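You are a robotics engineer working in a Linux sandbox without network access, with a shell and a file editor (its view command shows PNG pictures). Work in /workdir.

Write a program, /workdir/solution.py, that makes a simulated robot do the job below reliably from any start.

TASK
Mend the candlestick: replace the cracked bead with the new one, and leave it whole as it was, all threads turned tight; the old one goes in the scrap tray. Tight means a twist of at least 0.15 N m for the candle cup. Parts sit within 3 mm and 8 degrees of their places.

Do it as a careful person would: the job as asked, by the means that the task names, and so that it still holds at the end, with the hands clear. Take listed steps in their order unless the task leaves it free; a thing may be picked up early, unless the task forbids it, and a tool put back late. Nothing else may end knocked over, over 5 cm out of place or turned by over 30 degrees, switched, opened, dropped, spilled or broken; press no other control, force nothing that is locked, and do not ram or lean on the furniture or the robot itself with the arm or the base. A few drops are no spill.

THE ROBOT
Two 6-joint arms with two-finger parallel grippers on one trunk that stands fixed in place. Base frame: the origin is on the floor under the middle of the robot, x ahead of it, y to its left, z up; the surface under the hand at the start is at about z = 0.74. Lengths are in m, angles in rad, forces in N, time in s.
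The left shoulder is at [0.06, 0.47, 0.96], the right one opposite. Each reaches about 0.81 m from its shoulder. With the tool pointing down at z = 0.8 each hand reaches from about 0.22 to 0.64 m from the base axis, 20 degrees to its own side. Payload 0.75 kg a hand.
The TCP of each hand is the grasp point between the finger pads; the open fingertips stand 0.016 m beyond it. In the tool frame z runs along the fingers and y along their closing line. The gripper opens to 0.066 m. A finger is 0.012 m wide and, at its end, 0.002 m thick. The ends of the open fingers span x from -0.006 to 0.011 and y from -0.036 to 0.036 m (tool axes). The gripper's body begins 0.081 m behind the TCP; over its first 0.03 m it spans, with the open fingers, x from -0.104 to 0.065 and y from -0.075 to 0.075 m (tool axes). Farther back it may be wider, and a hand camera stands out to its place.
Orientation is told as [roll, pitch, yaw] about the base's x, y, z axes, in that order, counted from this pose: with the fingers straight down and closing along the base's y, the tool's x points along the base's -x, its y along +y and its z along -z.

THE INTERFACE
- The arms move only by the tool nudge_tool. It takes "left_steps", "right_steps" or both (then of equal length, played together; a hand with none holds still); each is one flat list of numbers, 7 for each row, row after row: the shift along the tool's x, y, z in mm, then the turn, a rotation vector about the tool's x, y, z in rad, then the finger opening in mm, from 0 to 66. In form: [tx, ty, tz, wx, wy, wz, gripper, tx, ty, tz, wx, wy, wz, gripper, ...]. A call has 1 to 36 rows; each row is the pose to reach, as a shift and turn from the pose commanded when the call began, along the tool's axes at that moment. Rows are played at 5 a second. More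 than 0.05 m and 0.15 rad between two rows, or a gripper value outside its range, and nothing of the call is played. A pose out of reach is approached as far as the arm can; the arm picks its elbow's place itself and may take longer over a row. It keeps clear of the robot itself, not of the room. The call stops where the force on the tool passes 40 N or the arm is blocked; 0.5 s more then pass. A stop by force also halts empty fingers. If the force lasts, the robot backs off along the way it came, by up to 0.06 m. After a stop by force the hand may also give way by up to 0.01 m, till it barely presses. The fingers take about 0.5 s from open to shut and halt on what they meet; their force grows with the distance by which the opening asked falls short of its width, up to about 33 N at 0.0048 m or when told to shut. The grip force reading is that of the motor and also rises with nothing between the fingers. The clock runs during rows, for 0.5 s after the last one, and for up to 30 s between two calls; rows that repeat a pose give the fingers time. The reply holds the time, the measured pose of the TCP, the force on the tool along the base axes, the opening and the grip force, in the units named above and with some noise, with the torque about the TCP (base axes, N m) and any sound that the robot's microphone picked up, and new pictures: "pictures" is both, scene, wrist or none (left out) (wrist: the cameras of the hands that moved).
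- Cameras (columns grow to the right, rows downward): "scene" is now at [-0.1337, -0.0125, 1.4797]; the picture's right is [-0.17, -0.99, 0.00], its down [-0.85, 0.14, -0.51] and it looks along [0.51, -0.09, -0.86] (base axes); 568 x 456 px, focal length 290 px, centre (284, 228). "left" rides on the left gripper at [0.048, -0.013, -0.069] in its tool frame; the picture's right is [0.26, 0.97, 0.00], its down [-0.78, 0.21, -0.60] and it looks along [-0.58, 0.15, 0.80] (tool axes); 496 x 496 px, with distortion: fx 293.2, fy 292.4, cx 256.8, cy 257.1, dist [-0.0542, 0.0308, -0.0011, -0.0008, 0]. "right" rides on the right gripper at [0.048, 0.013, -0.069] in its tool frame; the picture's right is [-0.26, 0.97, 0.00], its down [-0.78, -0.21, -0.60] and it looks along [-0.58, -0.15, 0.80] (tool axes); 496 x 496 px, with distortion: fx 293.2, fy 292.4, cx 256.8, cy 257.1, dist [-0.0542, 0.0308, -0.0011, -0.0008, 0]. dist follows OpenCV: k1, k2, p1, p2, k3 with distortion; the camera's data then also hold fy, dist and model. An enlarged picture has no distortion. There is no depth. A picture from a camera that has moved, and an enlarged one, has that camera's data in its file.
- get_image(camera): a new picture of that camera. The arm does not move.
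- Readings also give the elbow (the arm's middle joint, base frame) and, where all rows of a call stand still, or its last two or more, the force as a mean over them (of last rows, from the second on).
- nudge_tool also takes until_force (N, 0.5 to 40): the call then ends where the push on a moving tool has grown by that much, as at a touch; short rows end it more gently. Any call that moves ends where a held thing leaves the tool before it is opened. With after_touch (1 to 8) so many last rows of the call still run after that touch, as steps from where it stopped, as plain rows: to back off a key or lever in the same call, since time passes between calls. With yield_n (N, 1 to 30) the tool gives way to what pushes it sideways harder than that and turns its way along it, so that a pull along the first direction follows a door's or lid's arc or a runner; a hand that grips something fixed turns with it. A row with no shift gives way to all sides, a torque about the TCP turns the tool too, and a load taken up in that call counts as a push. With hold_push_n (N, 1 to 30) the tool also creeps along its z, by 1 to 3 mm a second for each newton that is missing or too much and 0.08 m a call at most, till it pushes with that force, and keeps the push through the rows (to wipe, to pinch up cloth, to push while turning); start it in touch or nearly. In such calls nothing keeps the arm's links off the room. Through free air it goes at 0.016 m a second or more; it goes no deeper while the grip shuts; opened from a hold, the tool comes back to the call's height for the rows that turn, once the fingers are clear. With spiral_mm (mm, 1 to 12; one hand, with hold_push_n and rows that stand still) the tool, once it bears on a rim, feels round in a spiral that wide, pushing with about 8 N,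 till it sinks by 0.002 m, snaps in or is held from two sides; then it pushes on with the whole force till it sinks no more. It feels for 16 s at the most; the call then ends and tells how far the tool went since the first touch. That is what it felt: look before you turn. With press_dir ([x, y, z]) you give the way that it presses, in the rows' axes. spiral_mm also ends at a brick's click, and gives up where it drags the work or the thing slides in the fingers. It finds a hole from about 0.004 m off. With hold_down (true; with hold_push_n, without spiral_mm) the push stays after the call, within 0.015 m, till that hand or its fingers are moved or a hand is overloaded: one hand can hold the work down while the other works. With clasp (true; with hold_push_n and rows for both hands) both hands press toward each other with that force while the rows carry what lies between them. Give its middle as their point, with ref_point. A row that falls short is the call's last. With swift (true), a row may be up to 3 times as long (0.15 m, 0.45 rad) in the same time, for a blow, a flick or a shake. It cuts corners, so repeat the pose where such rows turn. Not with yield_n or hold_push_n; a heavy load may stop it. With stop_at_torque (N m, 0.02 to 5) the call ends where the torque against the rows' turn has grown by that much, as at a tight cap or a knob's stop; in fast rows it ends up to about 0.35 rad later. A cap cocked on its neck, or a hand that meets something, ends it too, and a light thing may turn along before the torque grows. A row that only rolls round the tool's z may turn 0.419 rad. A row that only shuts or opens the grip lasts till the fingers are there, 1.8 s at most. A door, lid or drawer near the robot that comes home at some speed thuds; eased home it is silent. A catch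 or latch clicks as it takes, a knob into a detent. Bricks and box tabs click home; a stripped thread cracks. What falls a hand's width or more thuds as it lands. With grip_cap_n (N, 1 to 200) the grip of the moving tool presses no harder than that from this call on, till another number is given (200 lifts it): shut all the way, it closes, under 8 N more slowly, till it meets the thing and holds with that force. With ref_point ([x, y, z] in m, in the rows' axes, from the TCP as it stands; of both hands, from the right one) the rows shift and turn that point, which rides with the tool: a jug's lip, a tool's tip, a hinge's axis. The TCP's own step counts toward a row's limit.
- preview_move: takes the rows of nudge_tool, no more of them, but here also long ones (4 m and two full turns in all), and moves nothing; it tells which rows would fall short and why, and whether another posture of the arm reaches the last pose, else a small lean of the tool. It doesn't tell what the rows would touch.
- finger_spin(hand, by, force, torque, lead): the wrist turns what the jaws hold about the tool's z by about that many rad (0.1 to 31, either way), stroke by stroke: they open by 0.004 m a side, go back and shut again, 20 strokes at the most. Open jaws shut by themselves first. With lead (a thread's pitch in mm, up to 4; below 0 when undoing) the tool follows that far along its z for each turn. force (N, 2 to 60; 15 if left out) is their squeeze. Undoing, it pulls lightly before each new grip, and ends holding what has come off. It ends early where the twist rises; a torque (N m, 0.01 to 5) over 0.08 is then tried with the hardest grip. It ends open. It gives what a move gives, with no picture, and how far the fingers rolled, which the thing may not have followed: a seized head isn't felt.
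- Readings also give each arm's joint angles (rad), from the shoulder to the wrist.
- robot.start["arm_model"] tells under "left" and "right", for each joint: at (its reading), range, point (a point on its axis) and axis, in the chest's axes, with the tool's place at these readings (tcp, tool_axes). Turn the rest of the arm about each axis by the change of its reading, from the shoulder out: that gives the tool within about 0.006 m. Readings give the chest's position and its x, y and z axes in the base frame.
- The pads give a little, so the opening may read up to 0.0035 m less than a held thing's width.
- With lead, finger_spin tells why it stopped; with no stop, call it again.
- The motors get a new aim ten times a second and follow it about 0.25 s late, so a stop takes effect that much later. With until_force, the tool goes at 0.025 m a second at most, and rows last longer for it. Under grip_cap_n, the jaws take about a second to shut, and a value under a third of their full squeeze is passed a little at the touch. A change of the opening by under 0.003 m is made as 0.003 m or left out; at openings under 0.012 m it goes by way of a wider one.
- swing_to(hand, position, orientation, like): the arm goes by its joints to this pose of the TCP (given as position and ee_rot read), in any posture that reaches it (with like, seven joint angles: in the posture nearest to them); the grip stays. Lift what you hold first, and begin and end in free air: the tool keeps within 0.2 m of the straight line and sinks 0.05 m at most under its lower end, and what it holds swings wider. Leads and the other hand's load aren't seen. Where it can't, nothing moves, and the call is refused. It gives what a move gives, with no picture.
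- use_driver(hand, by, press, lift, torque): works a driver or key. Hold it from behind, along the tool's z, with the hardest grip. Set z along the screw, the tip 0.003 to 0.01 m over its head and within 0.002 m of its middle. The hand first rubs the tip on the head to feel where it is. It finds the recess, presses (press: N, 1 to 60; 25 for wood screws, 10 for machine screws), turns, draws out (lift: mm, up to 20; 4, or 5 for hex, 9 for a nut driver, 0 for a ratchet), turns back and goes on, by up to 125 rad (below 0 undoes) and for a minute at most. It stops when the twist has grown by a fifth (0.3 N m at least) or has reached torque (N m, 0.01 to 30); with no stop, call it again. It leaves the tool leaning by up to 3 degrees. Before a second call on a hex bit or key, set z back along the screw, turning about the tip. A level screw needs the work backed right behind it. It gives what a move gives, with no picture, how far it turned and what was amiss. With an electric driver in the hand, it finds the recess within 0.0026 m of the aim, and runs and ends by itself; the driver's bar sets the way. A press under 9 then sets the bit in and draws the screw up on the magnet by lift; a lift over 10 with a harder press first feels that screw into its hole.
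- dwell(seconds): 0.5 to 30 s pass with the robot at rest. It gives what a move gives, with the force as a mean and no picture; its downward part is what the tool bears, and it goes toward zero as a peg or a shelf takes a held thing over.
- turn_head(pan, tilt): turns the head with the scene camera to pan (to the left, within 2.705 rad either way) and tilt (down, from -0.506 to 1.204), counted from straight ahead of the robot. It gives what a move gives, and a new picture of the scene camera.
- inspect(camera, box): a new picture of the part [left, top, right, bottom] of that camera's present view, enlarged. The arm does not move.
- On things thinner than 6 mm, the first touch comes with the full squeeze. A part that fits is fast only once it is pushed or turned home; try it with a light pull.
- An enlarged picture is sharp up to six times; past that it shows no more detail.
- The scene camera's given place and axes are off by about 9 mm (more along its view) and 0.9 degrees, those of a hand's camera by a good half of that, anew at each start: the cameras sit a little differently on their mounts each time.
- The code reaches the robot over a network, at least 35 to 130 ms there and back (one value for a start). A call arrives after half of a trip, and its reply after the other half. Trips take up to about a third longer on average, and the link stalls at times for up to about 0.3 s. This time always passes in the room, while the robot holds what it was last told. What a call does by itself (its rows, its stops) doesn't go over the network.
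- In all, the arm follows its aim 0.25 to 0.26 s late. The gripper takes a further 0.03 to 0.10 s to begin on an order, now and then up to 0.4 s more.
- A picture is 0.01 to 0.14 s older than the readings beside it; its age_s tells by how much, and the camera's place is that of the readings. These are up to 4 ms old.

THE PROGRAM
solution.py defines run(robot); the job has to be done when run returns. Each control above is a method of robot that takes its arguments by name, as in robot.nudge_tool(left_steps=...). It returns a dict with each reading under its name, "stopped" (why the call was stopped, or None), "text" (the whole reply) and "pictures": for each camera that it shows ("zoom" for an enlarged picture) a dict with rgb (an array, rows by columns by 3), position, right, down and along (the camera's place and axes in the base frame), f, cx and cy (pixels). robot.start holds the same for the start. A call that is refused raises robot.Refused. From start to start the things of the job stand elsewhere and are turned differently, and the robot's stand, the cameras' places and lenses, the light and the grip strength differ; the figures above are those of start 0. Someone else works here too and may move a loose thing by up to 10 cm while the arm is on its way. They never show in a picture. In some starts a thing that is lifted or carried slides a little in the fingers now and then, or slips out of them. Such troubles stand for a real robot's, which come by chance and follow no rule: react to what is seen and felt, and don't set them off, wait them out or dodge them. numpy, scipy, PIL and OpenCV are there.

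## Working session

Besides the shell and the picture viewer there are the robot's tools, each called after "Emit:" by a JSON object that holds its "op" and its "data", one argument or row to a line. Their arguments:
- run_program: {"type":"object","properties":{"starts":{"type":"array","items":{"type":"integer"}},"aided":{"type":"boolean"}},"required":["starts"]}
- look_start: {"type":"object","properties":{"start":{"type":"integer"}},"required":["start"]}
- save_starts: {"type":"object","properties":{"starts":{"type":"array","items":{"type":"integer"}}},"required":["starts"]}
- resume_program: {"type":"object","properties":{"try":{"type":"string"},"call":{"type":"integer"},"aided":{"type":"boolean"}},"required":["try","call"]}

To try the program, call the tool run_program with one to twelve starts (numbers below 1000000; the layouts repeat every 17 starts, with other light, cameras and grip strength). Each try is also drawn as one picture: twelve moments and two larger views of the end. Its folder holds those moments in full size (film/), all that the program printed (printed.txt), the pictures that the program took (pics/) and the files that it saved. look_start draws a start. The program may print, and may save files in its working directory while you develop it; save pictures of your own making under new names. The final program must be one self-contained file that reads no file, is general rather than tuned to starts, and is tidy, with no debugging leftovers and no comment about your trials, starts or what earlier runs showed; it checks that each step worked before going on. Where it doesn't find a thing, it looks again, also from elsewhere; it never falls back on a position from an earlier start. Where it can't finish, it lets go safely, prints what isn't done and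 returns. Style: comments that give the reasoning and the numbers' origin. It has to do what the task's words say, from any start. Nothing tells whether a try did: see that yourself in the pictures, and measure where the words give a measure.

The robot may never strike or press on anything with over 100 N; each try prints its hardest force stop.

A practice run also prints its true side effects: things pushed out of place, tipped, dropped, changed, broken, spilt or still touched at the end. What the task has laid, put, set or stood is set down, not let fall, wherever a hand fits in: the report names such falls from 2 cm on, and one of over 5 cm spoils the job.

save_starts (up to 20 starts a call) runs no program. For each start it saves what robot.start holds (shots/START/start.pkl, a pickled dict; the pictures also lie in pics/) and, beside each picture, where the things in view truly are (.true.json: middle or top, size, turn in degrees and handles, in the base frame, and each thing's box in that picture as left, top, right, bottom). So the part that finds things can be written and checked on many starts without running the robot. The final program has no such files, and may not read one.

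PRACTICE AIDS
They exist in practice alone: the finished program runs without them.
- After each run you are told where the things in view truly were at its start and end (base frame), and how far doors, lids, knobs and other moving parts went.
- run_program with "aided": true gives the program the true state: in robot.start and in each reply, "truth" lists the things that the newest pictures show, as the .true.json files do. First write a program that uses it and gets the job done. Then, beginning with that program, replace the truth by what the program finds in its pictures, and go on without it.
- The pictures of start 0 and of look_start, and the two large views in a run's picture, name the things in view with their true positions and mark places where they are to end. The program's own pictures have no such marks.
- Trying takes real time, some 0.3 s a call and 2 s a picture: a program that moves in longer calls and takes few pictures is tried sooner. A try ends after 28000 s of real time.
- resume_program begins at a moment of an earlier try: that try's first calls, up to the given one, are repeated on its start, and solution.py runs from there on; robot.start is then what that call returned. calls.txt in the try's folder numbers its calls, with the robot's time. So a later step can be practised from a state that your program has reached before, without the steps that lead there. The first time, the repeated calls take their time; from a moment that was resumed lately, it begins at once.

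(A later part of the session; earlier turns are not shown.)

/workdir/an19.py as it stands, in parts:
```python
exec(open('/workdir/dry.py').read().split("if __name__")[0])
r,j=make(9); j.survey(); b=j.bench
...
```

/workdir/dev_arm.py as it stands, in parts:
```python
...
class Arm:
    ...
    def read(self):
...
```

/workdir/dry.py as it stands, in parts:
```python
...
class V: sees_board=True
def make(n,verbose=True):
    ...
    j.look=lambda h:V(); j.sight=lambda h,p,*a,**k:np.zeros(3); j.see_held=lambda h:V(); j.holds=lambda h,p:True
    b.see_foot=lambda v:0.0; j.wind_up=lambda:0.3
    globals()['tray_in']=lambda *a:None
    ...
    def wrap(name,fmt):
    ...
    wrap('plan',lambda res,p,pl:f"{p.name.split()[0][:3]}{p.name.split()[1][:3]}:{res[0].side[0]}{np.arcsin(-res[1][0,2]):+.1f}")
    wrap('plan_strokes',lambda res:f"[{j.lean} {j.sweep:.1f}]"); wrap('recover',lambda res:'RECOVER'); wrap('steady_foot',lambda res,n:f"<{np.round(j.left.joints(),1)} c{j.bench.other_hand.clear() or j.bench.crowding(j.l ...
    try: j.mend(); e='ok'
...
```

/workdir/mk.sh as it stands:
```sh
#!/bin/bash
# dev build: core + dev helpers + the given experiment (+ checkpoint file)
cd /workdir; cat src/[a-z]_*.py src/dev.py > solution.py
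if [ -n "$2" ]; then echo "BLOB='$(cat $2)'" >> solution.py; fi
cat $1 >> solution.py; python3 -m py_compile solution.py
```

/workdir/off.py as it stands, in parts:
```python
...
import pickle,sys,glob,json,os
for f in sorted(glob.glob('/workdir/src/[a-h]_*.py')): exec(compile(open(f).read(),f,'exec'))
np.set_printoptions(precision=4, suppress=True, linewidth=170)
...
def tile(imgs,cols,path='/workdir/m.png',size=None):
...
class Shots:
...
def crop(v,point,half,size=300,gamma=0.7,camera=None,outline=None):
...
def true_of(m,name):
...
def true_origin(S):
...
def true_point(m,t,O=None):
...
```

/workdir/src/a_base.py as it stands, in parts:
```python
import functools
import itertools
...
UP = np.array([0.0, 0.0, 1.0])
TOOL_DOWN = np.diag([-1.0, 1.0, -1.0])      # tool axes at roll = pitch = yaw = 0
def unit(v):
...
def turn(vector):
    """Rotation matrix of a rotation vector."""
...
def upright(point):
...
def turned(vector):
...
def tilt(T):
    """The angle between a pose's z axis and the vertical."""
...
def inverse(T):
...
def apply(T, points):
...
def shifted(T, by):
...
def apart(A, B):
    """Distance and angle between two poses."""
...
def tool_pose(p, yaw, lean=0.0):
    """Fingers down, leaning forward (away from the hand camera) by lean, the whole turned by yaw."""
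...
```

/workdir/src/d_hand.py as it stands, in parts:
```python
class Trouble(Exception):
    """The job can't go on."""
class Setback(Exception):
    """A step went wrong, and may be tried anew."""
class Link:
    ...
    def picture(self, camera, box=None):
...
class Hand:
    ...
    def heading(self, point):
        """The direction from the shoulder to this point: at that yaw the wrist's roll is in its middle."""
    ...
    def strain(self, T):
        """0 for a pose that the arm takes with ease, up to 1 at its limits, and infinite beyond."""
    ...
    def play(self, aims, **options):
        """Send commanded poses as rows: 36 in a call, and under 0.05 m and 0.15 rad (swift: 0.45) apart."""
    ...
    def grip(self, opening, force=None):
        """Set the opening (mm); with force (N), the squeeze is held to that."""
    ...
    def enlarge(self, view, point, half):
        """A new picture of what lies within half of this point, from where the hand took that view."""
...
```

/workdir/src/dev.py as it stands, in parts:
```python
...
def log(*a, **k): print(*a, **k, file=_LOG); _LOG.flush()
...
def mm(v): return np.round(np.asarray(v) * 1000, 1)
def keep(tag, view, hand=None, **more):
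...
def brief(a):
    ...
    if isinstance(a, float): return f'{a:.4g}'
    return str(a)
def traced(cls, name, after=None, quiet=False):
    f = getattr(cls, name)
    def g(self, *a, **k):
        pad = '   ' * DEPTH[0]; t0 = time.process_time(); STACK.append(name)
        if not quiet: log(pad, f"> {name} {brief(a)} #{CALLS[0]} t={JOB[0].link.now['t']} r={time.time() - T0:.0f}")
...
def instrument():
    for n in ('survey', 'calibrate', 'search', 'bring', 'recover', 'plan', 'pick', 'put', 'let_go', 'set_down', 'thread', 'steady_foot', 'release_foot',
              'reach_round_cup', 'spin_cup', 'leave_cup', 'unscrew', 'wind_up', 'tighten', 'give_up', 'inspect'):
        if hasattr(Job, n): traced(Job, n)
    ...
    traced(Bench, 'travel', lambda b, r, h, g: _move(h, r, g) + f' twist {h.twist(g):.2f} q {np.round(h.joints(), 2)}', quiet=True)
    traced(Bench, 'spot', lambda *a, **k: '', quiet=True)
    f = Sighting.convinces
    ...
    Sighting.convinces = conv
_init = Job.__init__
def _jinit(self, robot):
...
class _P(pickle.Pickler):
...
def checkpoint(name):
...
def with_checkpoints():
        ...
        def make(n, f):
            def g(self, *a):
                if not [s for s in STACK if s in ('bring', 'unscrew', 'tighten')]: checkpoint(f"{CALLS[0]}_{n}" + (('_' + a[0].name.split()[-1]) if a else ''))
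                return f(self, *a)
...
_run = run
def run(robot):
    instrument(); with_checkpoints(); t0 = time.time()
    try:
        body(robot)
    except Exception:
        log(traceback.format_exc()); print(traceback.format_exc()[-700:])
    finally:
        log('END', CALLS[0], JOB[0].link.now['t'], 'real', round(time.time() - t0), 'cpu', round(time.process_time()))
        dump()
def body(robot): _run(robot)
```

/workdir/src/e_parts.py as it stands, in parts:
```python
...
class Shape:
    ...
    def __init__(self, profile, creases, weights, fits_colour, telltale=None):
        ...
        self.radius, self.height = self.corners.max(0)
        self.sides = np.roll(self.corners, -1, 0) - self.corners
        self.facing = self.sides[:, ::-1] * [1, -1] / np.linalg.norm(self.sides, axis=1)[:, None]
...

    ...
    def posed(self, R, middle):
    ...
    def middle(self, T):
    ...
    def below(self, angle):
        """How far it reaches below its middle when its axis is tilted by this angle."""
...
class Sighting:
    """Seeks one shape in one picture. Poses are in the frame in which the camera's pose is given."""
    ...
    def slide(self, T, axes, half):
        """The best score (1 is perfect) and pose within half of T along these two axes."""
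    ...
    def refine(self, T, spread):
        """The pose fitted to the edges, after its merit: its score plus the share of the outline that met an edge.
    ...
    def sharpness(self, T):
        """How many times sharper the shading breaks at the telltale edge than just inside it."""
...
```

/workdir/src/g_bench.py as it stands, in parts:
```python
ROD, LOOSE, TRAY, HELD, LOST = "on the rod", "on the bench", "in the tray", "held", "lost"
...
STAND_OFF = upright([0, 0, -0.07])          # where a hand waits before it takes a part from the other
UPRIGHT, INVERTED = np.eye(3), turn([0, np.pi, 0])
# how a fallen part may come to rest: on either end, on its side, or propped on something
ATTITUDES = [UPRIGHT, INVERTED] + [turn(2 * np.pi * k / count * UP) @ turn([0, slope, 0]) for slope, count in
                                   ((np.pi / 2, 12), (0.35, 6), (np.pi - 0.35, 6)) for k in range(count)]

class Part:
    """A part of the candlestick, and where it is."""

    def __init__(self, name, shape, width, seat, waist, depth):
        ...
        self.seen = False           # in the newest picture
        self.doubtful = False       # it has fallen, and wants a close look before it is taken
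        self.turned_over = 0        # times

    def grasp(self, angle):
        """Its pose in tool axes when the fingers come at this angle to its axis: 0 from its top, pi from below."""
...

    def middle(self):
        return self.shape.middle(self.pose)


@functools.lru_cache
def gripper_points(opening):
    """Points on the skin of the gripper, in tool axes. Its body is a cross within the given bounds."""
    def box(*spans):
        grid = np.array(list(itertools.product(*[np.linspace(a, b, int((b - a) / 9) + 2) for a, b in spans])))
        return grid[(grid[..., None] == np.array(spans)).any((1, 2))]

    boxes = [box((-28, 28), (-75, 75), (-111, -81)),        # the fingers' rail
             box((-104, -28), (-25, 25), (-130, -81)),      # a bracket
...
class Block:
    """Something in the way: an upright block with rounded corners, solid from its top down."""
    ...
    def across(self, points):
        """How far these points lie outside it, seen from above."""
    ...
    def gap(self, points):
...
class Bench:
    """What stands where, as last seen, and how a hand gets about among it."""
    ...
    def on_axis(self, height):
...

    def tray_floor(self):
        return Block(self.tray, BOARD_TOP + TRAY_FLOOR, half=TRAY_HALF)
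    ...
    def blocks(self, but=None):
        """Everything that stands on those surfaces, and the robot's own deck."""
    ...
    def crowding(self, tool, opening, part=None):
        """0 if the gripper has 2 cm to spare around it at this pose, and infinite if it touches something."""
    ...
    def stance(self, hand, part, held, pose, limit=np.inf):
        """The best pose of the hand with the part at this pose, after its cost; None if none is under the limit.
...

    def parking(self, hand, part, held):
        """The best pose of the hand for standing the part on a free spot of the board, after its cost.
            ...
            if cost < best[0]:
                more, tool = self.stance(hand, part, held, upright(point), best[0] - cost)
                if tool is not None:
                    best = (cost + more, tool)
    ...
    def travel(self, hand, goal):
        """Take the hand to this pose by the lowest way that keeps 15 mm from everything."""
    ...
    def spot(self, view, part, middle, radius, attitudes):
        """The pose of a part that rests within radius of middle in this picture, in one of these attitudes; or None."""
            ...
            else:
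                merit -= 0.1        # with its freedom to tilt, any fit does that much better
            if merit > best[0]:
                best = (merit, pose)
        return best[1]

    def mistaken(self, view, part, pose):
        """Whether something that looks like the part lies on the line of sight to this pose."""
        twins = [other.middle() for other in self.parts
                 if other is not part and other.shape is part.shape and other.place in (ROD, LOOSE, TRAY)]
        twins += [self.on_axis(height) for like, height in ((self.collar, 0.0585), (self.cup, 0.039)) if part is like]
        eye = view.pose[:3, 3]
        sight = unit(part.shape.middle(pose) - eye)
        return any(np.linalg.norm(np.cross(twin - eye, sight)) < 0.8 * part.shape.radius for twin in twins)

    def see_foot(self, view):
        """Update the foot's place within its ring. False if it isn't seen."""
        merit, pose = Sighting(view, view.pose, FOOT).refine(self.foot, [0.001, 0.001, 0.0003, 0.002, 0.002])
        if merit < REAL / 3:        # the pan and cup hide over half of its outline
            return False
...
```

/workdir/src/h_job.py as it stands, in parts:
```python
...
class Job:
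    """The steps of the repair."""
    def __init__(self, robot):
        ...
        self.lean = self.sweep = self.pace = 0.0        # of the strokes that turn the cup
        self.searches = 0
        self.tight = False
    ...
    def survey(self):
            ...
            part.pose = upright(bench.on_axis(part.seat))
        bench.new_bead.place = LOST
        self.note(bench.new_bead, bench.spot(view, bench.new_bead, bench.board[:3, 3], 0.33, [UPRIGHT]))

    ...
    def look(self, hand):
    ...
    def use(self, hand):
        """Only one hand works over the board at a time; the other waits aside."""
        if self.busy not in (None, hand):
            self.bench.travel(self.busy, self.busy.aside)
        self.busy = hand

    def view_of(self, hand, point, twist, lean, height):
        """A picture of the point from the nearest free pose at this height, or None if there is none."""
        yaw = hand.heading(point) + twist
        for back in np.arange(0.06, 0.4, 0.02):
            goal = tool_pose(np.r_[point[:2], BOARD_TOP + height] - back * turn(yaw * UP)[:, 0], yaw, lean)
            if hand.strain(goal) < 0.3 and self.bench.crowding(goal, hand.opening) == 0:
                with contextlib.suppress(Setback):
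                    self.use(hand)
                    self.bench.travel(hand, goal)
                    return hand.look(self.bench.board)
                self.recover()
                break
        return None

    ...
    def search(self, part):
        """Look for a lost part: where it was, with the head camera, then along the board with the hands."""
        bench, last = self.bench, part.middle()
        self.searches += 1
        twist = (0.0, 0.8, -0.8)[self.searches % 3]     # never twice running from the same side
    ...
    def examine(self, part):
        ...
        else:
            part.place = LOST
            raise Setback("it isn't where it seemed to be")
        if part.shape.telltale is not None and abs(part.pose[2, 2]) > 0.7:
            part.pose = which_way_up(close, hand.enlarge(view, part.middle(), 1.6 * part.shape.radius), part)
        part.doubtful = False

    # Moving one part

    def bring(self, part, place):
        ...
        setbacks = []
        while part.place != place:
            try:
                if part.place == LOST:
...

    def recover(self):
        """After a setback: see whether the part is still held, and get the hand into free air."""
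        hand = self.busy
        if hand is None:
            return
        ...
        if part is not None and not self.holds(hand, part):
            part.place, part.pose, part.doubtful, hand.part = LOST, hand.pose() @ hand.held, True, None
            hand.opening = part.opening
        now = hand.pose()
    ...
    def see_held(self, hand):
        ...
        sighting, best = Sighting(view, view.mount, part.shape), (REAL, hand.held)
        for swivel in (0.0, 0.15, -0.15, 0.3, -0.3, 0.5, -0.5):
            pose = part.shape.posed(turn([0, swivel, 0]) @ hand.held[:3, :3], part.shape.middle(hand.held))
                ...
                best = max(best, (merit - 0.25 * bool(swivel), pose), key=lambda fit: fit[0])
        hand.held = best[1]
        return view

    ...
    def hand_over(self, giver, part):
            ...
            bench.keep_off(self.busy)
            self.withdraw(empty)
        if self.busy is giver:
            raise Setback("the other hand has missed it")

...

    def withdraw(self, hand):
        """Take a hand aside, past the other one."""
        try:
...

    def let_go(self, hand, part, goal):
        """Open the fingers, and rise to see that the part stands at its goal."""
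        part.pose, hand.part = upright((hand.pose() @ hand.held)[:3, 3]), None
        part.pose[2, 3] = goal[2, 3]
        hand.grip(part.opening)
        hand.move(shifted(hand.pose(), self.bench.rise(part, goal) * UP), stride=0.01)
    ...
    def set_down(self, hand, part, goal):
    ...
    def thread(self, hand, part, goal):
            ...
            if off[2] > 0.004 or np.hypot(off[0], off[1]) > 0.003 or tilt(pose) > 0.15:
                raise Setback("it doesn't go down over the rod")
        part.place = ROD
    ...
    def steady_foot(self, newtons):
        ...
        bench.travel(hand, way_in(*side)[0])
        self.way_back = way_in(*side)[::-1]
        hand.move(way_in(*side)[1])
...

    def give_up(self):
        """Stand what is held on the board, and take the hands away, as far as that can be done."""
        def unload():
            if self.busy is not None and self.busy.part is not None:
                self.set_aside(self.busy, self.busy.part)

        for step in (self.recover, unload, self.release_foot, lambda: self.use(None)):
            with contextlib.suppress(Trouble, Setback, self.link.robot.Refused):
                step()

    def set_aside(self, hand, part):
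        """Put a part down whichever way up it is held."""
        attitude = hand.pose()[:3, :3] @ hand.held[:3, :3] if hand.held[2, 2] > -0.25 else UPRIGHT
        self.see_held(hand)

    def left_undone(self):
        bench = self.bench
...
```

```bash
cd /workdir; cat > ed.py <<'E'
def sub(path, old, new, cnt=1):
    path='/workdir/src/'+path; s=open(path).read(); assert old in s, (path, old); open(path,'w').write(s.replace(old,new,cnt) if cnt else s.replace(old,new))
def between(path, a, b, new):
    path='/workdir/src/'+path; s=open(path).read(); i=s.index(a); k=s.index(b,i) if b else len(s); open(path,'w').write(s[:i]+new+s[k:])
A,B,C,D,E,F,G,H,I,DEV='a_base.py b_view.py c_calib.py d_hand.py e_parts.py f_scene.py g_bench.py h_job.py i_run.py dev.py'.split()
E
python3 - <<'X'
exec(open('/workdir/ed.py').read())
sub(A,'import functools','import contextlib\nimport functools')
sub(G,'UPRIGHT, INVERTED = np.eye(3), turn([0, np.pi, 0])','UPRIGHT, INVERTED = np.eye(3), np.diag([-1.0, 1.0, -1.0])')
sub(G,'''        return self.shape.middle(self.pose)
''','''        return self.shape.middle(self.pose)

    def tell_ends_apart(self, view, close):
        """Settle which end is up, by whether the telltale edge shows in the close picture."""
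        shape, sighting, poses = self.shape, Sighting(view, view.pose, self.shape), []
        for R in (self.pose[:3, :3], self.pose[:3, :3] @ INVERTED):
            _, pose = sighting.slide(shape.posed(R, self.middle()), np.eye(3)[:2], 0.004)
            poses.append(shape.posed(R, shape.middle(sighting.refine(pose, [0.001, 0.001, 0.0003, 0.002, 0.002])[1])))
        hidden, showing = sorted(poses, key=lambda pose: apply(pose, shape.telltale[1] / 1000 * UP)[2])
        self.pose = showing if Sighting(close, close.pose, shape).sharpness(showing) > 2 else hidden
''')
sub(G,'''    def tray_floor(self):''','''    def is_next_for_rod(self, part):
        """Whether the rod carries just what goes under this part."""
        return sum(other.place == ROD for other in self.parts) == \\
            len({other.seat for other in self.parts if other.seat < part.seat})

    def tray_floor(self):''')
sub(G,'def parking(self, hand, part, held):','def parking(self, hand, part, held, attitude=UPRIGHT):')
sub(G,'''                more, tool = self.stance(hand, part, held, upright(point), best[0] - cost)
''','''                pose = part.shape.posed(attitude, point + part.shape.below(tilt(attitude)) * UP)
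                more, tool = self.stance(hand, part, held, pose, best[0] - cost)
''')
sub(H,'''            part.pose = which_way_up(close, hand.enlarge(view, part.middle(), 1.6 * part.shape.radius), part)
''','''            part.tell_ends_apart(close, hand.enlarge(view, part.middle(), 1.5 * part.shape.radius))
''')
sub(H,'''        if self.busy not in (None, hand):
            self.bench.travel(self.busy, self.busy.aside)
        self.busy = hand
''','''        if self.busy not in (None, hand):
            self.withdraw(self.busy)
        self.busy = hand

    def withdraw(self, hand):
        for _ in range(3):
            with contextlib.suppress(Setback):
                return self.bench.travel(hand, hand.aside)
            self.recover(hand)
        raise Trouble(f"the {hand.side} hand doesn't get out of the way")
''')
between(H,'''    def withdraw(self, hand):
        """Take''','    def let_go','')
sub(H,'''            self.withdraw(empty)
''','''            self.withdraw(empty)
            bench.other_hand = []
''')
sub(H,'''                with contextlib.suppress(Setback):
                    self.use(hand)
                    self.bench.travel(hand, goal)
                    return hand.look(self.bench.board)
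                self.recover()
''','''                self.use(hand)
                with contextlib.suppress(Setback):
                    self.bench.travel(hand, goal)
                    return hand.look(self.bench.board)
                self.recover(hand)
''')
sub(H,'self.recover()','self.recover(self.busy)',0)
sub(H,'''    def recover(self):
        """After a setback: see whether the part is still held, and get the hand into free air."""
        hand = self.busy
''','''    def recover(self, hand):
        """After a setback: see whether the hand still holds its part, and get it into free air."""
''')
sub(H,'''        part.pose, hand.part = upright((hand.pose() @ hand.held)[:3, 3]), None
        part.pose[2, 3] = goal[2, 3]
''','''        part.pose, hand.part = shifted(goal, (hand.pose() @ hand.held - goal)[:3, 3] * [1, 1, 0]), None
''')
sub(H,"self.way_back = way_in(*side)[::-1]","self.way_back = way_in(*side)[1::-1]")
between(H,'    def give_up(self)','    def left_undone','''    def give_up(self):
        """Lay what is held on the board, any way up, and take the hands away, as far as that can be done."""
        def unload(hand):
            if hand is not None and hand.part is not None:
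                tool = self.bench.parking(hand, hand.part, hand.held, TOOL_DOWN @ hand.held[:3, :3])[1]
                if tool is not None:
                    self.set_down(hand, hand.part, tool @ hand.held)

        for step in (self.recover, unload, unload, lambda hand: self.release_foot(), lambda hand: self.use(None)):
            with contextlib.suppress(Trouble, Setback, self.link.robot.Refused):
                step(self.busy)

''')
between(I,'def run(',None,'''def run(robot):
    job = Job(robot)
    try:
        job.mend()
        print("The candlestick is mended, and the cracked bead lies in the scrap tray.")
    except (Trouble, Setback, robot.Refused) as reason:
        job.give_up()
        print(f"Stopped, because {reason}. Not done: {'; '.join(job.left_undone()) or 'the last check'}.")
''')
# dev
between(DEV,"    traced(Bench, 'spot'","_init = Job.__init__","""    traced(Bench, 'spot', lambda b, r, v, p, m, rad, att: f"{p.name} r {rad} n {len(att)} " + ('none' if r is None else f"mid {rel(p.shape.middle(r))} axis {np.round(r[:3, 2], 2)}") + f" merits {np.round(sorted(MERITS)[::-1][:4], 2)}" if len(att) > 1 or rad > 0.2 or (r is not None and np.linalg.norm(p.shape.middle(r) - m) > 0.004) else '', quiet=True)
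    g0 = Bench.spot
    def sp(*a): MERITS.clear(); return g0(*a)
    Bench.spot = sp
    f = Sighting.merit
    def merit(self, T, met):
        r = f(self, T, met); MERITS.append(r); return r
    Sighting.merit = merit
    traced(Bench, 'see_on_rod', lambda b, r, v, p, hs: f"{p.name} {None if r is None else rel(r[:3, 3])} merits {np.round(MERITS[-len(hs):], 2)}", quiet=True)
    traced(Job, 'see_offered', lambda j, r, *a: f"{brief(r)} merits {np.round(MERITS[-3:], 2)}", quiet=True)
    traced(Sighting, 'sharpness', lambda s, r, T: (SHOTS[-1].update(showing=T), f"{r:.2f}")[1], quiet=True)
    traced(Hand, 'enlarge', lambda h, r, v, p, half: (keep('zoom/' + '/'.join(STACK), r, h, point=p, board=JOB[0].bench.board, truth=getattr(h.link, 'truth', {}).get('truth')), f"shot {len(SHOTS) - 1}")[1], quiet=True)
MERITS = []
""")
sub(DEV,"'give_up', 'inspect'","'give_up', 'examine', 'hand_over', 'at_foot'")
sub(DEV,"""world mid {rel(apply(h.pose() @ h.held, h.part.shape.height / 2 * UP))}\"""","""world mid {rel(apply(h.pose() @ h.held, h.part.shape.height / 2 * UP))} merits {np.round(MERITS[-7:], 2)}\"""")
sub(DEV,"for n in ('bring', 'unscrew', 'tighten'):","for n in ('bring', 'at_foot', 'examine'):")
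sub(DEV,"""if not [s for s in STACK if s in ('bring', 'unscrew', 'tighten')]: checkpoint(f"{CALLS[0]}_{n}" + (('_' + a[0].name.split()[-1]) if a else ''))""","""checkpoint(f"{CALLS[0]}_{n}_" + (a[0].name.split()[-1] if n != 'at_foot' else a[0].__name__))""")
sub(DEV,"    def g(self, *a, **k):\n        pad","    @functools.wraps(f)\n    def g(self, *a, **k):\n        pad")
sub(DEV,"    return str(a)\ndef traced","    return getattr(a, '__name__', None) or str(a)\ndef traced")
X
python3 - <<'E'
s=open('/workdir/dry.py').read()
s=s.replace("b.see_foot=lambda v:0.0","b.see_foot=lambda v:True").replace("wrap('recover',lambda res:","wrap('recover',lambda res,h:").replace(" c{j.bench.other_hand.clear() or j.bench.crowding(j.left.pose()+np.outer([0,0,.01,0],[0,0,0,1]),0):.1f}","")
open('/workdir/dry.py','w').write(s)
E
(python3 dry.py 0 1 3 4 6 7 8 5 > d1.txt 2>&1 &) ; cat > an22.py <<'E'
exec(open('/workdir/off.py').read())
from scipy.spatial import cKDTree
b=Bench()
for part in (b.cup,b.new_bead):
  for ang in (1.57,1.75,2.0,-1.57,-1.75,-2.0,3.14):
    out=[]
    for c in (1,-1):
        rel=part.grasp(ang)@turned(c*np.pi/2*UP)@inverse(part.grasp(0))
        A=gripper_points(round(part.width*1000)); Bp=gripper_points(part.opening)
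        d=cKDTree(A).query(apply(rel,Bp))[0]; out.append((mm(d[Bp[:,2]>-.04].min()),mm(d[Bp[:,2]<=-.04].min())))
    print(part.name,ang,np.array(out).ravel())
# see_held regression
class L: pass
for run in ('025_start27',):
    S=Shots(run); first={}
    for k in range(len(S)):
        m=S.S[k]
        if not m.get('part'): first={}; continue
        v=S[k]; j=Job.__new__(Job); h=L(); h.part=[p for p in b.parts if p.name==m['part']][0]
        first.setdefault('held',m['held']); h.held=first['held']; j.look=lambda h:v; j.holds=lambda *a:True
        j.see_held(h); t=true_of(m,m['part']); first['held']=h.held
        w=m['tool']@h.held
        print(k,m['part'][-4:],f"tilt {np.degrees(tilt(w)):.0f}/{t and t['tilt']}",t and mm(h.part.shape.middle(w)-true_point(m,t,true_origin(S))),end=' | ')
E
python3 an22.py
```

```text
candle cup 1.57 [ 3.3 14.   3.3 14. ]
candle cup 1.75 [ 5.4 31.2  5.4 31.2]
candle cup 2.0 [ 6.9 47.2  6.9 47.2]
candle cup -1.57 [ 5.1 15.1  5.1 15.1]
candle cup -1.75 [ 6. 30.  6. 30.]
candle cup -2.0 [ 7.5 48.   7.5 48. ]
candle cup 3.14 [13.6 48.3 13.6 48.3]
new bead 1.57 [ 5.  13.1  5.  13.1]
new bead 1.75 [ 6.8 29.9  6.8 29.9]
new bead 2.0 [ 8.6 46.2  8.6 46.2]
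new bead -1.57 [ 6.9 11.4  6.9 11.4]
new bead -1.75 [ 8.1 26.3  8.1 26.3]
new bead -2.0 [ 9.7 44.3  9.7 44.3]
new bead 3.14 [17.  47.6 17.  47.6]
17  cup tilt 0/0 [-0.2  1.1  0.8] | 18  cup tilt 0/0 [-0.8 -0.2 -0.1] | 19  cup tilt 0/0 [-0.3 -0.6  0.5] | 23  pan tilt 0/0 [-1.1  0.7  1. ] | 27 llar tilt 0/0 [ 0.2  0.3 -0.7] | 28 llar tilt 0/1 [ 0.3 -0.1 -1.6] | 29 llar tilt 0/0 [-0.2  0.6  0.3] | 33 bead tilt 0/0 [ 0.3  0.6 -0.6] | 34 bead tilt 0/0 [ 1.2 -0.7 -0.6] | 35 bead tilt 0/0 [ 2.2 -0.7 -1.1] | 39 bead tilt 0/0 [ 1.4  0.6 -0. ] | 40 bead tilt 0/0 [-0.3  0.5  0.8] | 41 bead tilt 0/0 [ 0.4 -0.2  0.1] | 42 bead tilt 0/0 [0.3 0.2 0.4] | 43 bead tilt 0/0 [-0.6 -0.3  0.2] | 44 bead tilt 2/2 [-0.2  0.3  0.5] | 45 bead tilt 2/2 [ 0.4 -0.4  0.4] | 46 bead tilt 2/1 [ 0.2 -0.7  0.4] | 47 bead tilt 2/1 [-0.1 -0.8  0.6] | 48 bead tilt 28/27 [-1.2 -1.4  2. ] | 49 bead tilt 28/26 [-1.7 -1.   1.8] | 50 bead tilt 28/27 [-1.9 -1.4  1.6] | 51 bead tilt 28/27 [-1.9 -1.5  2.1] | 52 bead tilt 28/27 [-1.3 -0.9  1.4] | 53 bead tilt 28/27 [-1.3 -1.3  1.4] | 54 bead tilt 28/27 [-2.1 -1.1  1.8] | 55 bead tilt 28/27 [-2.1 -0.8  1.8] | 56 bead tilt 28/27 [-1.8 -1.9  1.9] | 57 bead tilt 28/27 [-1.7 -1.6  2.1] | 58 bead tilt 2/2 [-0.1 -0.4  1.2] | 59 bead tilt 2/2 [-0.1 -0.4  0.5] | 60 bead tilt 3/2 [ 0.1 -0.6  0.4] | 61 bead tilt 2/2 [-0.8 -0.4  1.4] | 62 bead tilt 19/18 [-2. -1.  1.] | 63 bead tilt 9/8 [-0.8  0.1  1.3] | 64 bead tilt 1/0 [-0.9 -1.3  0.3] | 65 bead tilt 1/0 [-0.3 -0.3  0.7] | 66 bead tilt 1/1 [ 1.3 -0.3  1.1] | 67 bead tilt 0/1 [ 0.6 -0.2  0.5] | 68 bead tilt 1/0 [ 0.8 -0.1  0.2] | 72 llar tilt 0/1 [ 0.  -1.4 -0.5] | 73 llar tilt 1/1 [-0.6 -0.4  0.4] | 74 llar tilt 0/0 [-0.5 -1.   0.3] | 75 llar tilt 4/1 [-0.8 -0.8  1.3] | 79  pan tilt 0/0 [-0.9 -1.3  1.5] | 80  pan tilt 0/0 [-0.7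  0.2 -1.6] | 81  pan tilt 8/43 [-1.  -0.5 -2.3] | 82  pan tilt 9/45 [ -3.2  -2.8 -13.6] | 83  pan tilt 50/1 [-2.6  2.1 -0.8] | 84  pan tilt 51/1 [-1.6  3.  -1.8] | 85  pan tilt 51/1 [-1.6  2.9 -1.1] | 89  cup tilt 0/0 [-0.4 -0.3  0.5] | 90  cup tilt 0/0 [-0.4 -0.4  0.5] | 91  cup tilt 0/0 [-0.7 -0.4  0.6] | 92  cup tilt 0/0 [-0.5 -0.3  0.6] | 
```

```bash
cd /workdir; python3 - <<'X'
exec(open('/workdir/ed.py').read())
sub(H,"(0.0, 0.15, -0.15, 0.3, -0.3, 0.5, -0.5):","(0.0, 0.15, -0.15, 0.3, -0.3, 0.5, -0.5, 0.75, -0.75):")
sub(H,'''        hand.held = best[1]
''','''        part.doubtful |= apart(best[1], hand.held)[1] > 0.2
        hand.held = best[1]
''')
sub(H,'''                raise Setback("it doesn't go down over the rod")''','''                self.misses += 1
                part.doubtful |= self.misses % 2 == 0       # then it is stood down and taken anew
                raise Setback("it doesn't go down over the rod")''')
sub(H,"self.searches = 0","self.searches = self.misses = 0")
sub(G,"# it has fallen, and wants a close look before it is taken","# it has fallen or sits askew: it wants a close look while it rests")
sub(DEV,"MERITS[-7:]","MERITS[-9:]")
X
cat > xs.py <<'E'
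# stress: drop carried parts on purpose (practice only)
def body(robot):
    rng = np.random.default_rng(int(1e4 * abs(robot.start['right_position'][0] + robot.start['left_position'][2])))
    state = dict(n=0, parts={})
    travel = Bench.travel
    def dropping(b, hand, goal):
        part = hand.part
        if part is not None and STACK[-1] in ('set_down', 'thread') and state['n'] < DROPS and state['parts'].get(part.name, 0) < 1 and rng.random() < CHANCE:
            for _ in range(30):
                a = hand.pose(); share = rng.uniform(0, 1)
                p = a[:3, 3] + share * (goal[:3, 3] - a[:3, 3]); p[2] = max(a[2, 3], goal[2, 3]) + 0.005 if rng.random() < .6 else p[2] + 0.02
                T = tool_pose(p, hand.heading(p) + rng.uniform(-1.5, 1.5), rng.choice([0, .5, .8, -.6, .8]))
                if hand.strain(T) < 0.7 and b.crowding(T, 66) < 1 and min(k.gap(apply(T @ hand.held, circle(part.shape.radius, 0, 12)[0])) for k in b.blocks()) > 0.006:
                    state['n'] += 1; state['parts'][part.name] = 1
                    travel(b, hand, T)
                    hand.opening = part.opening
                    try: hand.play([hand.aim @ upright([0, s * 0.003, 0]) for s in (1, 2, 3, 3)])
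                    except Setback: pass
                    hand.grip(0, 15); log('DROPPED', part.name, rel(T[:3, 3]))
                    raise Setback('dropped on purpose')
        return travel(b, hand, goal)
    Bench.travel = dropping
    _run(robot)
DROPS, CHANCE = 4, 0.6
E
sleep 200; cat d1.txt | cut -c1-300
```

```text
0 ok t=660 calls=236 cpu=43 <[ 1.1  0.9  1.4 -1.2  0.5  0.2]> [0.3 1.2] cancup:r+0.2 dripan:r+0.2 uppcol:r+0.2 crabea:r+0.2 newbea:l+0.5 uppcol:r+0.2 dripan:r+0.2 cancup:r+0.2 <[ 1.1  0.9  1.4 -1.2  0.5  0.2]> [0.3 1.2]
1 ok t=478 calls=184 cpu=18 <[ 1.3  0.9  1.5 -1.2  0.7  0.4]> [0.0 2.4] cancup:r-0.0 dripan:r-0.0 uppcol:r-0.0 crabea:r-0.0 newbea:l+0.3 uppcol:r-0.0 dripan:r-0.0 cancup:r+0.0 <[ 1.3  0.9  1.5 -1.2  0.7  0.4]> [0.0 2.4]
3 ok t=661 calls=236 cpu=36 <[ 1.1  0.9  1.4 -1.2  0.5  0.2]> [0.3 1.2] cancup:r+0.2 dripan:r+0.2 uppcol:r+0.2 crabea:r+0.2 newbea:l+0.6 uppcol:r+0.2 dripan:r+0.2 cancup:r+0.2 <[ 1.1  0.9  1.4 -1.2  0.5  0.2]> [0.3 1.2]
4 ok t=465 calls=182 cpu=18 <[ 1.3  0.9  1.4 -1.3  0.5  0.3]> [0.0 2.4] cancup:r-0.0 dripan:r-0.0 uppcol:r-0.0 crabea:r-0.0 newbea:r+0.2 uppcol:r-0.0 dripan:r-0.0 cancup:r-0.0 <[ 1.3  0.9  1.4 -1.3  0.5  0.3]> [0.0 2.4]
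6 ok t=472 calls=182 cpu=24 <[ 1.1  1.1  1.1 -1.   0.6 -0.1]> [0.0 2.4] cancup:r+0.1 dripan:r+0.1 uppcol:r+0.1 crabea:r+0.1 newbea:r+0.6 uppcol:r+0.1 dripan:r+0.1 cancup:r+0.1 <[ 1.1  1.1  1.1 -1.   0.6 -0.1]> [0.0 2.4]
7 ok t=463 calls=182 cpu=22 <[ 0.9  0.8  1.6  1.4  0.5 -0.4]> [0.0 2.4] cancup:r-0.0 dripan:r-0.0 uppcol:r-0.0 crabea:r-0.0 newbea:r+0.3 uppcol:r+0.0 dripan:r-0.0 cancup:r-0.0 <[ 0.9  0.8  1.6  1.4  0.5 -0.4]> [0.0 2.4]
8 ok t=475 calls=182 cpu=24 <[ 1.1  1.1  1.1 -1.   0.6 -0.1]> [0.0 2.4] cancup:r+0.1 dripan:r-0.0 uppcol:r+0.1 crabea:r+0.1 newbea:r+0.6 uppcol:r+0.1 dripan:r-0.0 cancup:r+0.1 <[ 1.1  1.1  1.1 -1.   0.6 -0.1]> [0.0 2.4]
5 ok t=481 calls=184 cpu=22 <[ 1.2  0.9  1.5 -1.4  0.5  0.4]> [0.0 2.4] cancup:r+0.1 dripan:r-0.0 uppcol:r+0.1 crabea:r+0.1 newbea:l+0.4 uppcol:r+0.1 dripan:r+0.0 cancup:r+0.1 <[ 1.2  0.9  1.5 -1.4  0.5  0.4]> [0.0 2.4]
```

```bash
cd /workdir; cat > an23.py <<'E'
exec(open('/workdir/off.py').read())
import time
M=[]; f=Sighting.merit
def merit(s,T,met): r=f(s,T,met); M.append(r); return r
Sighting.merit=merit
def bench_of(m):
    b=Bench(); b.board=m['board']; b.foot=m['foot']; b.tray=b.board@upright([.06,-.18,0])
    for p in b.parts: p.place,p.pose=m['parts'][p.name]
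    return b
for run,ks in (('025_start26',(36,49,56,63)),('025_start33',(34,47,54))):
    S=Shots(run)
    for k in ks:
        v=S[k]; m=v.meta; b=bench_of(m)
        for p in b.parts:
            if p.place not in (LOOSE,TRAY): continue
            t0=time.time(); M.clear(); mid=p.middle(); p.place=LOST
            r=b.spot(v,p,b.board[:3,3]+[-.05,-.05,0],0.15,ATTITUDES); p.place=LOOSE
            print(run[-2:],k,p.name,'in view' if v.shows(mid,0) else 'out',None if r is None else (mm(p.shape.middle(r)-mid),round(tilt(r),2)),np.round(sorted(M)[::-1][:3],2),f'{time.time()-t0:.0f}s',flush=True)
E
timeout 550 python3 an23.py
```

```text
26 36 candle cup out None [0. 0. 0.] 7s
26 36 drip pan out (array([  92.6, -115.5,   24.8]), np.float64(1.56)) [1.16 1.16 1.14] 7s
26 36 upper collar out None [] 0s
26 36 new bead out None [0.54 0.53 0.  ] 1s
26 49 candle cup out None [1.14 1.09 1.04] 15s
26 49 drip pan out None [1.13 1.01 0.99] 15s
26 49 upper collar in view None [0. 0. 0.] 1s
26 49 cracked bead in view (array([-0.9, -0.2, -0.2]), np.float64(0.0)) [1.38 1.37 0.  ] 1s
26 56 candle cup in view (array([ 0.1, -0.2,  0.3]), np.float64(0.0)) [1.54 1.54 1.29] 37s
26 56 drip pan in view (array([0.1, 0. , 0.1]), np.float64(0.0)) [1.45 1.41 1.41] 40s
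26 56 cracked bead in view None [0. 0. 0.] 1s
26 63 candle cup in view (array([-0. ,  0.2,  0.1]), np.float64(0.0)) [1.66 1.39 1.36] 36s
26 63 cracked bead in view None [] 0s
33 34 candle cup out None [0.89 0.87 0.86] 20s
33 34 drip pan out (array([ 85.6, 273.7,  22. ]), np.float64(1.53)) [1.29 1.25 1.23] 19s
33 34 upper collar out (array([56.9, 21.8,  6.4]), np.float64(1.57)) [1.22 1.22 1.21] 4s
33 34 new bead out None [0. 0. 0.] 3s
33 47 candle cup out (array([126.6, 100.4,  -4.3]), np.float64(1.57)) [1.16 1.12 1.09] 38s
33 47 drip pan out (array([ 26.8, 167.6,  22.4]), np.float64(1.62)) [1.25 1.24 1.18] 38s
33 47 upper collar in view (array([-0.4, -0.3, -0. ]), np.float64(3.14)) [1.49 1.49 1.49] 4s
33 47 cracked bead out None [] 0s
33 54 candle cup out None [1.14 1.   0.95] 16s
33 54 drip pan in view (array([68.5, 27.1, 13. ]), np.float64(2.7)) [1.56 1.53 1.48] 17s
33 54 cracked bead in view None [] 0s
```

```bash
cd /workdir; python3 - <<'X'
exec(open('/workdir/ed.py').read())
between(G,"# how a fallen part may come to rest","class Part:","\n\n")
sub(G,'''        self.turned_over = 0        # times
''','''        self.mirage = None          # where it last seemed to be, and wasn't
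        self.turned_over = 0        # times
        # how it may come to rest: on either end, propped on something, or on its side unless it is flat
        slopes = [(0.35, 6), (np.pi - 0.35, 6)] + [(np.pi / 2, 12)] * int(shape.height > shape.radius)
        self.attitudes = [UPRIGHT, INVERTED] + [turn(2 * np.pi * k / count * UP) @ turn([0, slope, 0])
                                                for slope, count in slopes for k in range(count)]
''')
between(G,'    def mistaken(self','    def see_foot','''    def mistaken(self, view, part, pose):
        """Whether the part can't be at this pose, or something like it lies on the line of sight to it."""
        middle, eye = part.shape.middle(pose), view.pose[:3, 3]
        if np.linalg.norm((middle - self.foot[:3, 3])[:2]) < 0.010 + 0.8 * part.shape.radius \\
                or Block(self.board, BOARD_TOP, half=BOARD_HALF).across(middle) > 0.15:     # the leaflet's drawings
            return True
        twins = [other.middle() for other in self.parts
                 if other is not part and other.shape is part.shape and other.place in (ROD, LOOSE, TRAY)]
        twins += [self.on_axis(height) for like, height in ((self.collar, 0.0585), (self.cup, 0.039)) if part is like]
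        twins += [] if part.mirage is None else [part.mirage]
        return any(np.linalg.norm(np.cross(twin - eye, unit(middle - eye))) < 0.8 * part.shape.radius for twin in twins)

''')
sub(G,'''            else:
                merit -= 0.1        # with its freedom to tilt, any fit does that much better
            if merit > best[0]:
''','''            else:
                merit -= 0.1        # with its freedom to tilt, any fit does that much better
            if merit > best[0] and not self.mistaken(view, part, pose):
''')
sub(H,'ATTITUDES','part.attitudes',0)
sub(H,'''            part.place = LOST
            raise Setback("it isn't where it seemed to be")''','''            part.place, part.mirage = LOST, part.middle()
            raise Setback("it isn't where it seemed to be")''')
sub(H,'''        part.doubtful = False

''','''        part.doubtful, part.mirage = False, None

''')
sub(H,"        while part.place != place:\n","        while part.place != place or (part.doubtful and place != ROD):\n")
sub(H,'''        bench, last = self.bench, part.middle()
''','''        bench, last = self.bench, part.last
''')
sub(H,'''            part.place, part.pose, part.doubtful, hand.part = LOST, hand.pose() @ hand.held, True, None
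''','''            part.lose((hand.pose() @ hand.held)[:3, 3])
            part.doubtful, hand.part = True, None
''')
sub(H,'''            part.place = LOST
            raise Setback("it isn't where it was")''','''            part.lose(before)
            raise Setback("it isn't where it was")''')
sub(H,"        bench.new_bead.place = LOST\n","        bench.new_bead.lose(bench.board[:3, 3])\n")
sub(G,'''        self.mirage = None          # where it last seemed to be, and wasn't
''','''        self.last = None            # where it was lost
        self.mirage = None          # where it then seemed to be, and wasn't
''')
sub(G,'''    def tell_ends_apart''','''    def lose(self, point):
        self.place, self.last = LOST, point

    def tell_ends_apart''')
X
grep -n "UPRIGHT, INVERTED =" -A6 src/g_bench.py; sed -i 's/ATTITUDES/p.attitudes/; s/(36,49,56,63)/(36,49)/' an23.py; timeout 550 python3 an23.py; ./mk.sh xs.py
```

```text
8:UPRIGHT, INVERTED = np.eye(3), np.diag([-1.0, 1.0, -1.0])
9-
10-
11-class Part:
12-    """A part of the candlestick, and where it is."""
13-
14-    def __init__(self, name, shape, width, seat, waist, depth):
26 36 candle cup out None [0. 0. 0.] 7s
26 36 drip pan out None [0.41 0.4  0.4 ] 4s
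26 36 upper collar out None [] 0s
26 36 new bead out None [0.54 0.53 0.  ] 1s
26 49 candle cup out None [1.14 1.09 1.04] 16s
26 49 drip pan out None [1.13 1.01 0.99] 7s
26 49 upper collar in view None [0.76 0.56 0.  ] 1s
26 49 cracked bead in view (array([-0.9, -0.2, -0.2]), np.float64(0.0)) [1.38 1.37 0.  ] 1s
33 34 candle cup out None [0.89 0.88 0.87] 18s
33 34 drip pan out None [0.83 0.81 0.76] 10s
33 34 upper collar out None [0. 0. 0.] 2s
33 34 new bead out None [0. 0. 0.] 4s
33 47 candle cup out (array([126.6, 100.4,  -4.3]), np.float64(1.57)) [1.16 1.12 1.09] 38s
33 47 drip pan out None [0.85 0.63 0.58] 21s
33 47 upper collar in view (array([-0.4, -0.3, -0. ]), np.float64(3.14)) [1.49 1.49 1.49] 2s
33 47 cracked bead out None [] 0s
33 54 candle cup out None [1.14 1.   0.95] 16s
33 54 drip pan in view (array([68.5, 27.1, 13. ]), np.float64(2.7)) [1.56 1.53 1.48] 9s
33 54 cracked bead in view None [] 0s
```

```bash
cd /workdir; python3 - <<'E'
exec(open('/workdir/an23.py').read().split('for run,ks')[0])
S=Shots('025_start33'); v=S[54]; m=v.meta; b=bench_of(m); p=b.pan; p.place=LOST
r=b.spot(v,p,b.board[:3,3]+[-.05,-.05,0],0.15,p.attitudes)
print(mm(apply(inverse(b.board),p.shape.middle(r))),mm(apply(inverse(b.board),p.middle())),true_of(m,'drip pan'),m['tag'])
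tile([(255*(v.rgb/255)**.7).astype(np.uint8),crop(v,p.shape.middle(r),.06,496,outline=(p.shape,r))],2)
E
```

```text
[  11.3 -183.4   18.6] [ -56.9 -211.3    5.6] {'name': 'drip pan', 'centre': [0.324, -0.358, 0.757], 'size': [0.056, 0.056, 0.011], 'yaw': -110.0, 'tilt': 0, 'foot_top_z': [0.752, 0.763]} bring/pick/sight
```

View /workdir/m.png

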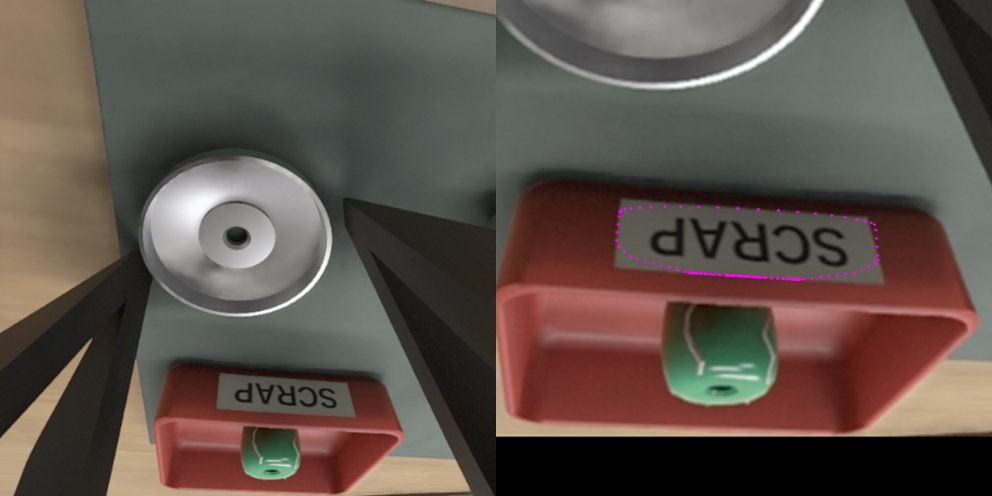

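```bash
cd /workdir; python3 - <<'X'
exec(open('/workdir/ed.py').read())
between(G,'    def mistaken(self','    def see_foot','''    def mistaken(self, view, part, pose):
        """Whether the part can't be at this pose, or something like it lies on the line of sight to it."""
        shape, middle, eye = part.shape, part.shape.middle(pose), view.pose[:3, 3]
        sight = unit(middle - eye)
        in_stem = np.linalg.norm((middle - self.foot[:3, 3])[:2]) < 0.010 + 0.8 * shape.radius
        far_off = Block(self.board, BOARD_TOP, half=BOARD_HALF).across(middle) > 0.15       # the leaflet's drawings
        edge_on = shape.flat and abs(sight @ pose[:3, 2]) < 0.35                            # any label looks like that
        twins = [other.middle() for other in self.parts
                 if other is not part and other.shape is shape and other.place in (ROD, LOOSE, TRAY)]
        twins += [self.on_axis(height) for like, height in ((self.collar, 0.0585), (self.cup, 0.039)) if part is like]
        twins += [] if part.mirage is None else [part.mirage]
        return in_stem or far_off or edge_on or \\
            any(np.linalg.norm(np.cross(twin - eye, sight)) < 0.8 * shape.radius for twin in twins)

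''')
sub(G,"[(np.pi / 2, 12)] * int(shape.height > shape.radius)","([] if shape.flat else [(np.pi / 2, 12)])")
sub(E,"        self.sides = np.roll","        self.flat = self.height < self.radius\n        self.sides = np.roll")
X
./mk.sh xs.py
```

```text
(no output)
```

Emit:
{"op": "run_program", "data": {
  "starts": [35,37,41,44],
  "aided": true
}}

```text
start 35: the program ran to its end; ended at 835 s after 385 calls; force stops 0; side effects: candle worn was dropped, not set down; picture: runs/029_start35/film.png
truly, at the start (base frame, m): silver stem middle [0.38, -0.048, 0.791], turned -90.0 degrees; gilt collar middle [0.38, -0.048, 0.81], turned -90.0 degrees; new bead middle [0.388, 0.09, 0.765], turned 30.0 degrees; drip pan middle [0.38, -0.048, 0.855], turned -90.0 degrees; candle cup middle [0.38, -0.048, 0.873], turned -90.0 degrees; cracked bead middle [0.38, -0.048, 0.828], turned -90.0 degrees; candle scrap top [0.44, -0.228, 0.756], turned -90.0 degrees; scrap tray middle [0.44, -0.228, 0.766], turned -90.0 degrees; candlestick foot middle [0.38, -0.048, 0.808], turned -90.0 degrees; repair board middle [0.38, -0.048, 0.75], turned -90.0 degrees; candlestick leaflet middle [0.734, -0.161, 0.873], turned -105.0 degrees
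truly, at the end (base frame, m): silver stem middle [0.38, -0.049, 0.791], turned -93.0 degrees; gilt collar middle [0.381, -0.049, 0.81], turned -93.0 degrees; new bead middle [0.381, -0.049, 0.828], turned -8.0 degrees; gilt collar middle [0.381, -0.049, 0.845], turned 27.0 degrees; drip pan middle [0.381, -0.049, 0.855], turned 117.0 degrees; candle cup middle [0.38, -0.049, 0.873], turned -9.0 degrees; cracked bead middle [0.446, -0.216, 0.769], turned -166.0 degrees; candle scrap top [0.44, -0.228, 0.756], turned -90.0 degrees; scrap tray middle [0.44, -0.228, 0.766], turned -90.0 degrees; candlestick foot middle [0.38, -0.049, 0.808], turned -93.0 degrees; repair board middle [0.38, -0.048, 0.75], turned -90.0 degrees
The candlestick is mended, and the cracked bead lies in the scrap tray.

start 37: the program ran to its end; ended at 968 s after 408 calls; force stops 0; side effects: none; picture: runs/029_start37/film.png
truly, at the start (base frame, m): silver stem middle [0.48, -0.048, 0.791], turned -90.0 degrees; gilt collar middle [0.48, -0.048, 0.81], turned -90.0 degrees; new bead middle [0.486, 0.093, 0.765], turned 168.0 degrees; drip pan middle [0.48, -0.048, 0.855], turned -90.0 degrees; candle cup middle [0.48, -0.048, 0.873], turned -90.0 degrees; cracked bead middle [0.48, -0.048, 0.828], turned -90.0 degrees; candle scrap top [0.54, -0.228, 0.756], turned -90.0 degrees; candlestick foot middle [0.48, -0.048, 0.808], turned -90.0 degrees; scrap tray middle [0.54, -0.228, 0.766], turned -90.0 degrees; repair board middle [0.48, -0.048, 0.75], turned -90.0 degrees
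truly, at the end (base frame, m): silver stem middle [0.48, -0.047, 0.791], turned -89.0 degrees; gilt collar middle [0.48, -0.047, 0.81], turned -89.0 degrees; new bead middle [0.539, -0.228, 0.769], turned -114.0 degrees; drip pan middle [0.48, -0.047, 0.855], turned -92.0 degrees; candle cup middle [0.435, -0.119, 0.766], turned -52.0 degrees; cracked bead middle [0.48, -0.047, 0.828], turned -79.0 degrees; candle scrap top [0.54, -0.228, 0.756], turned -90.0 degrees; scrap tray middle [0.54, -0.228, 0.766], turned -90.0 degrees
Stopped, because no hand gets at the candle cup. Not done: the candle cup isn't on the rod; the cup isn't turned tight.

start 41: the program ran to its end; ended at 787 s after 385 calls; force stops 0; side effects: none; picture: runs/029_start41/film.png
truly, at the start (base frame, m): silver stem middle [0.33, -0.098, 0.791], turned -90.0 degrees; gilt collar middle [0.33, -0.098, 0.81], turned -90.0 degrees; new bead middle [0.418, 0.018, 0.765], turned 95.0 degrees; drip pan middle [0.33, -0.098, 0.855], turned -90.0 degrees; candle cup middle [0.33, -0.098, 0.873], turned -90.0 degrees; cracked bead middle [0.33, -0.098, 0.828], turned -90.0 degrees; candle scrap top [0.39, -0.278, 0.756], turned -90.0 degrees; scrap tray middle [0.39, -0.278, 0.766], turned -90.0 degrees; candlestick foot middle [0.33, -0.098, 0.808], turned -90.0 degrees; repair board middle [0.33, -0.098, 0.75], turned -90.0 degrees
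truly, at the end (base frame, m): silver stem middle [0.331, -0.099, 0.791], turned -90.0 degrees; gilt collar middle [0.331, -0.099, 0.81], turned -90.0 degrees; new bead middle [0.418, 0.018, 0.765], turned 95.0 degrees; gilt collar middle [0.304, -0.161, 0.756], turned -76.0 degrees; drip pan middle [0.27, -0.308, 0.757], turned -108.0 degrees; candle cup middle [0.237, -0.223, 0.771], turned 114.0 degrees; cracked bead middle [0.238, -0.14, 0.765], turned 39.0 degrees; candle scrap top [0.39, -0.278, 0.756], turned -90.0 degrees; scrap tray middle [0.39, -0.278, 0.766], turned -90.0 degrees; candlestick foot middle [0.331, -0.099, 0.808], turned -90.0 degrees; repair board middle [0.33, -0.098, 0.75], turned -90.0 degrees; nail brush middle [0.662, 0.6, 0.917], turned -90.0 degrees
Stopped, because the cracked bead doesn't get the right way up. Not done: the cracked bead isn't in the tray; the new bead isn't on the rod; the upper collar isn't on the rod; the drip pan isn't on the rod; the candle cup isn't on the rod; the cup isn't turned tight.

start 44: the program ran to its end; ended at 515 s after 206 calls; force stops 0; side effects: none; picture: runs/029_start44/film.png
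truly, at the start (base frame, m): silver stem middle [0.43, -0.048, 0.791], turned -90.0 degrees; gilt collar middle [0.43, -0.048, 0.81], turned -90.0 degrees; new bead middle [0.544, 0.083, 0.765], turned 160.0 degrees; drip pan middle [0.43, -0.048, 0.855], turned -90.0 degrees; candle cup middle [0.43, -0.048, 0.873], turned -90.0 degrees; cracked bead middle [0.43, -0.048, 0.828], turned -90.0 degrees; candle scrap top [0.49, -0.228, 0.756], turned -90.0 degrees; candlestick foot middle [0.43, -0.048, 0.808], turned -90.0 degrees; repair board middle [0.43, -0.048, 0.75], turned -90.0 degrees; scrap tray middle [0.49, -0.228, 0.766], turned -90.0 degrees
truly, at the end (base frame, m): silver stem middle [0.429, -0.048, 0.791], turned -90.0 degrees; gilt collar middle [0.429, -0.048, 0.81], turned -90.0 degrees; new bead middle [0.584, 0.025, 0.756], turned -57.0 degrees; gilt collar middle [0.365, -0.113, 0.756], turned -2.0 degrees; drip pan middle [0.42, -0.099, 0.762], turned -109.0 degrees; candle cup middle [0.383, -0.149, 0.766], turned -162.0 degrees; cracked bead middle [0.489, -0.226, 0.769], turned -144.0 degrees; candle scrap top [0.49, -0.228, 0.756], turned -90.0 degrees; scrap tray middle [0.49, -0.228, 0.766], turned -90.0 degrees; candlestick foot middle [0.429, -0.048, 0.808], turned -90.0 degrees; repair board middle [0.43, -0.048, 0.75], turned -90.0 degrees
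Stopped, because no hand gets at the new bead. Not done: the new bead isn't on the rod; the upper collar isn't on the rod; the drip pan isn't on the rod; the candle cup isn't on the rod; the cup isn't turned tight.
```

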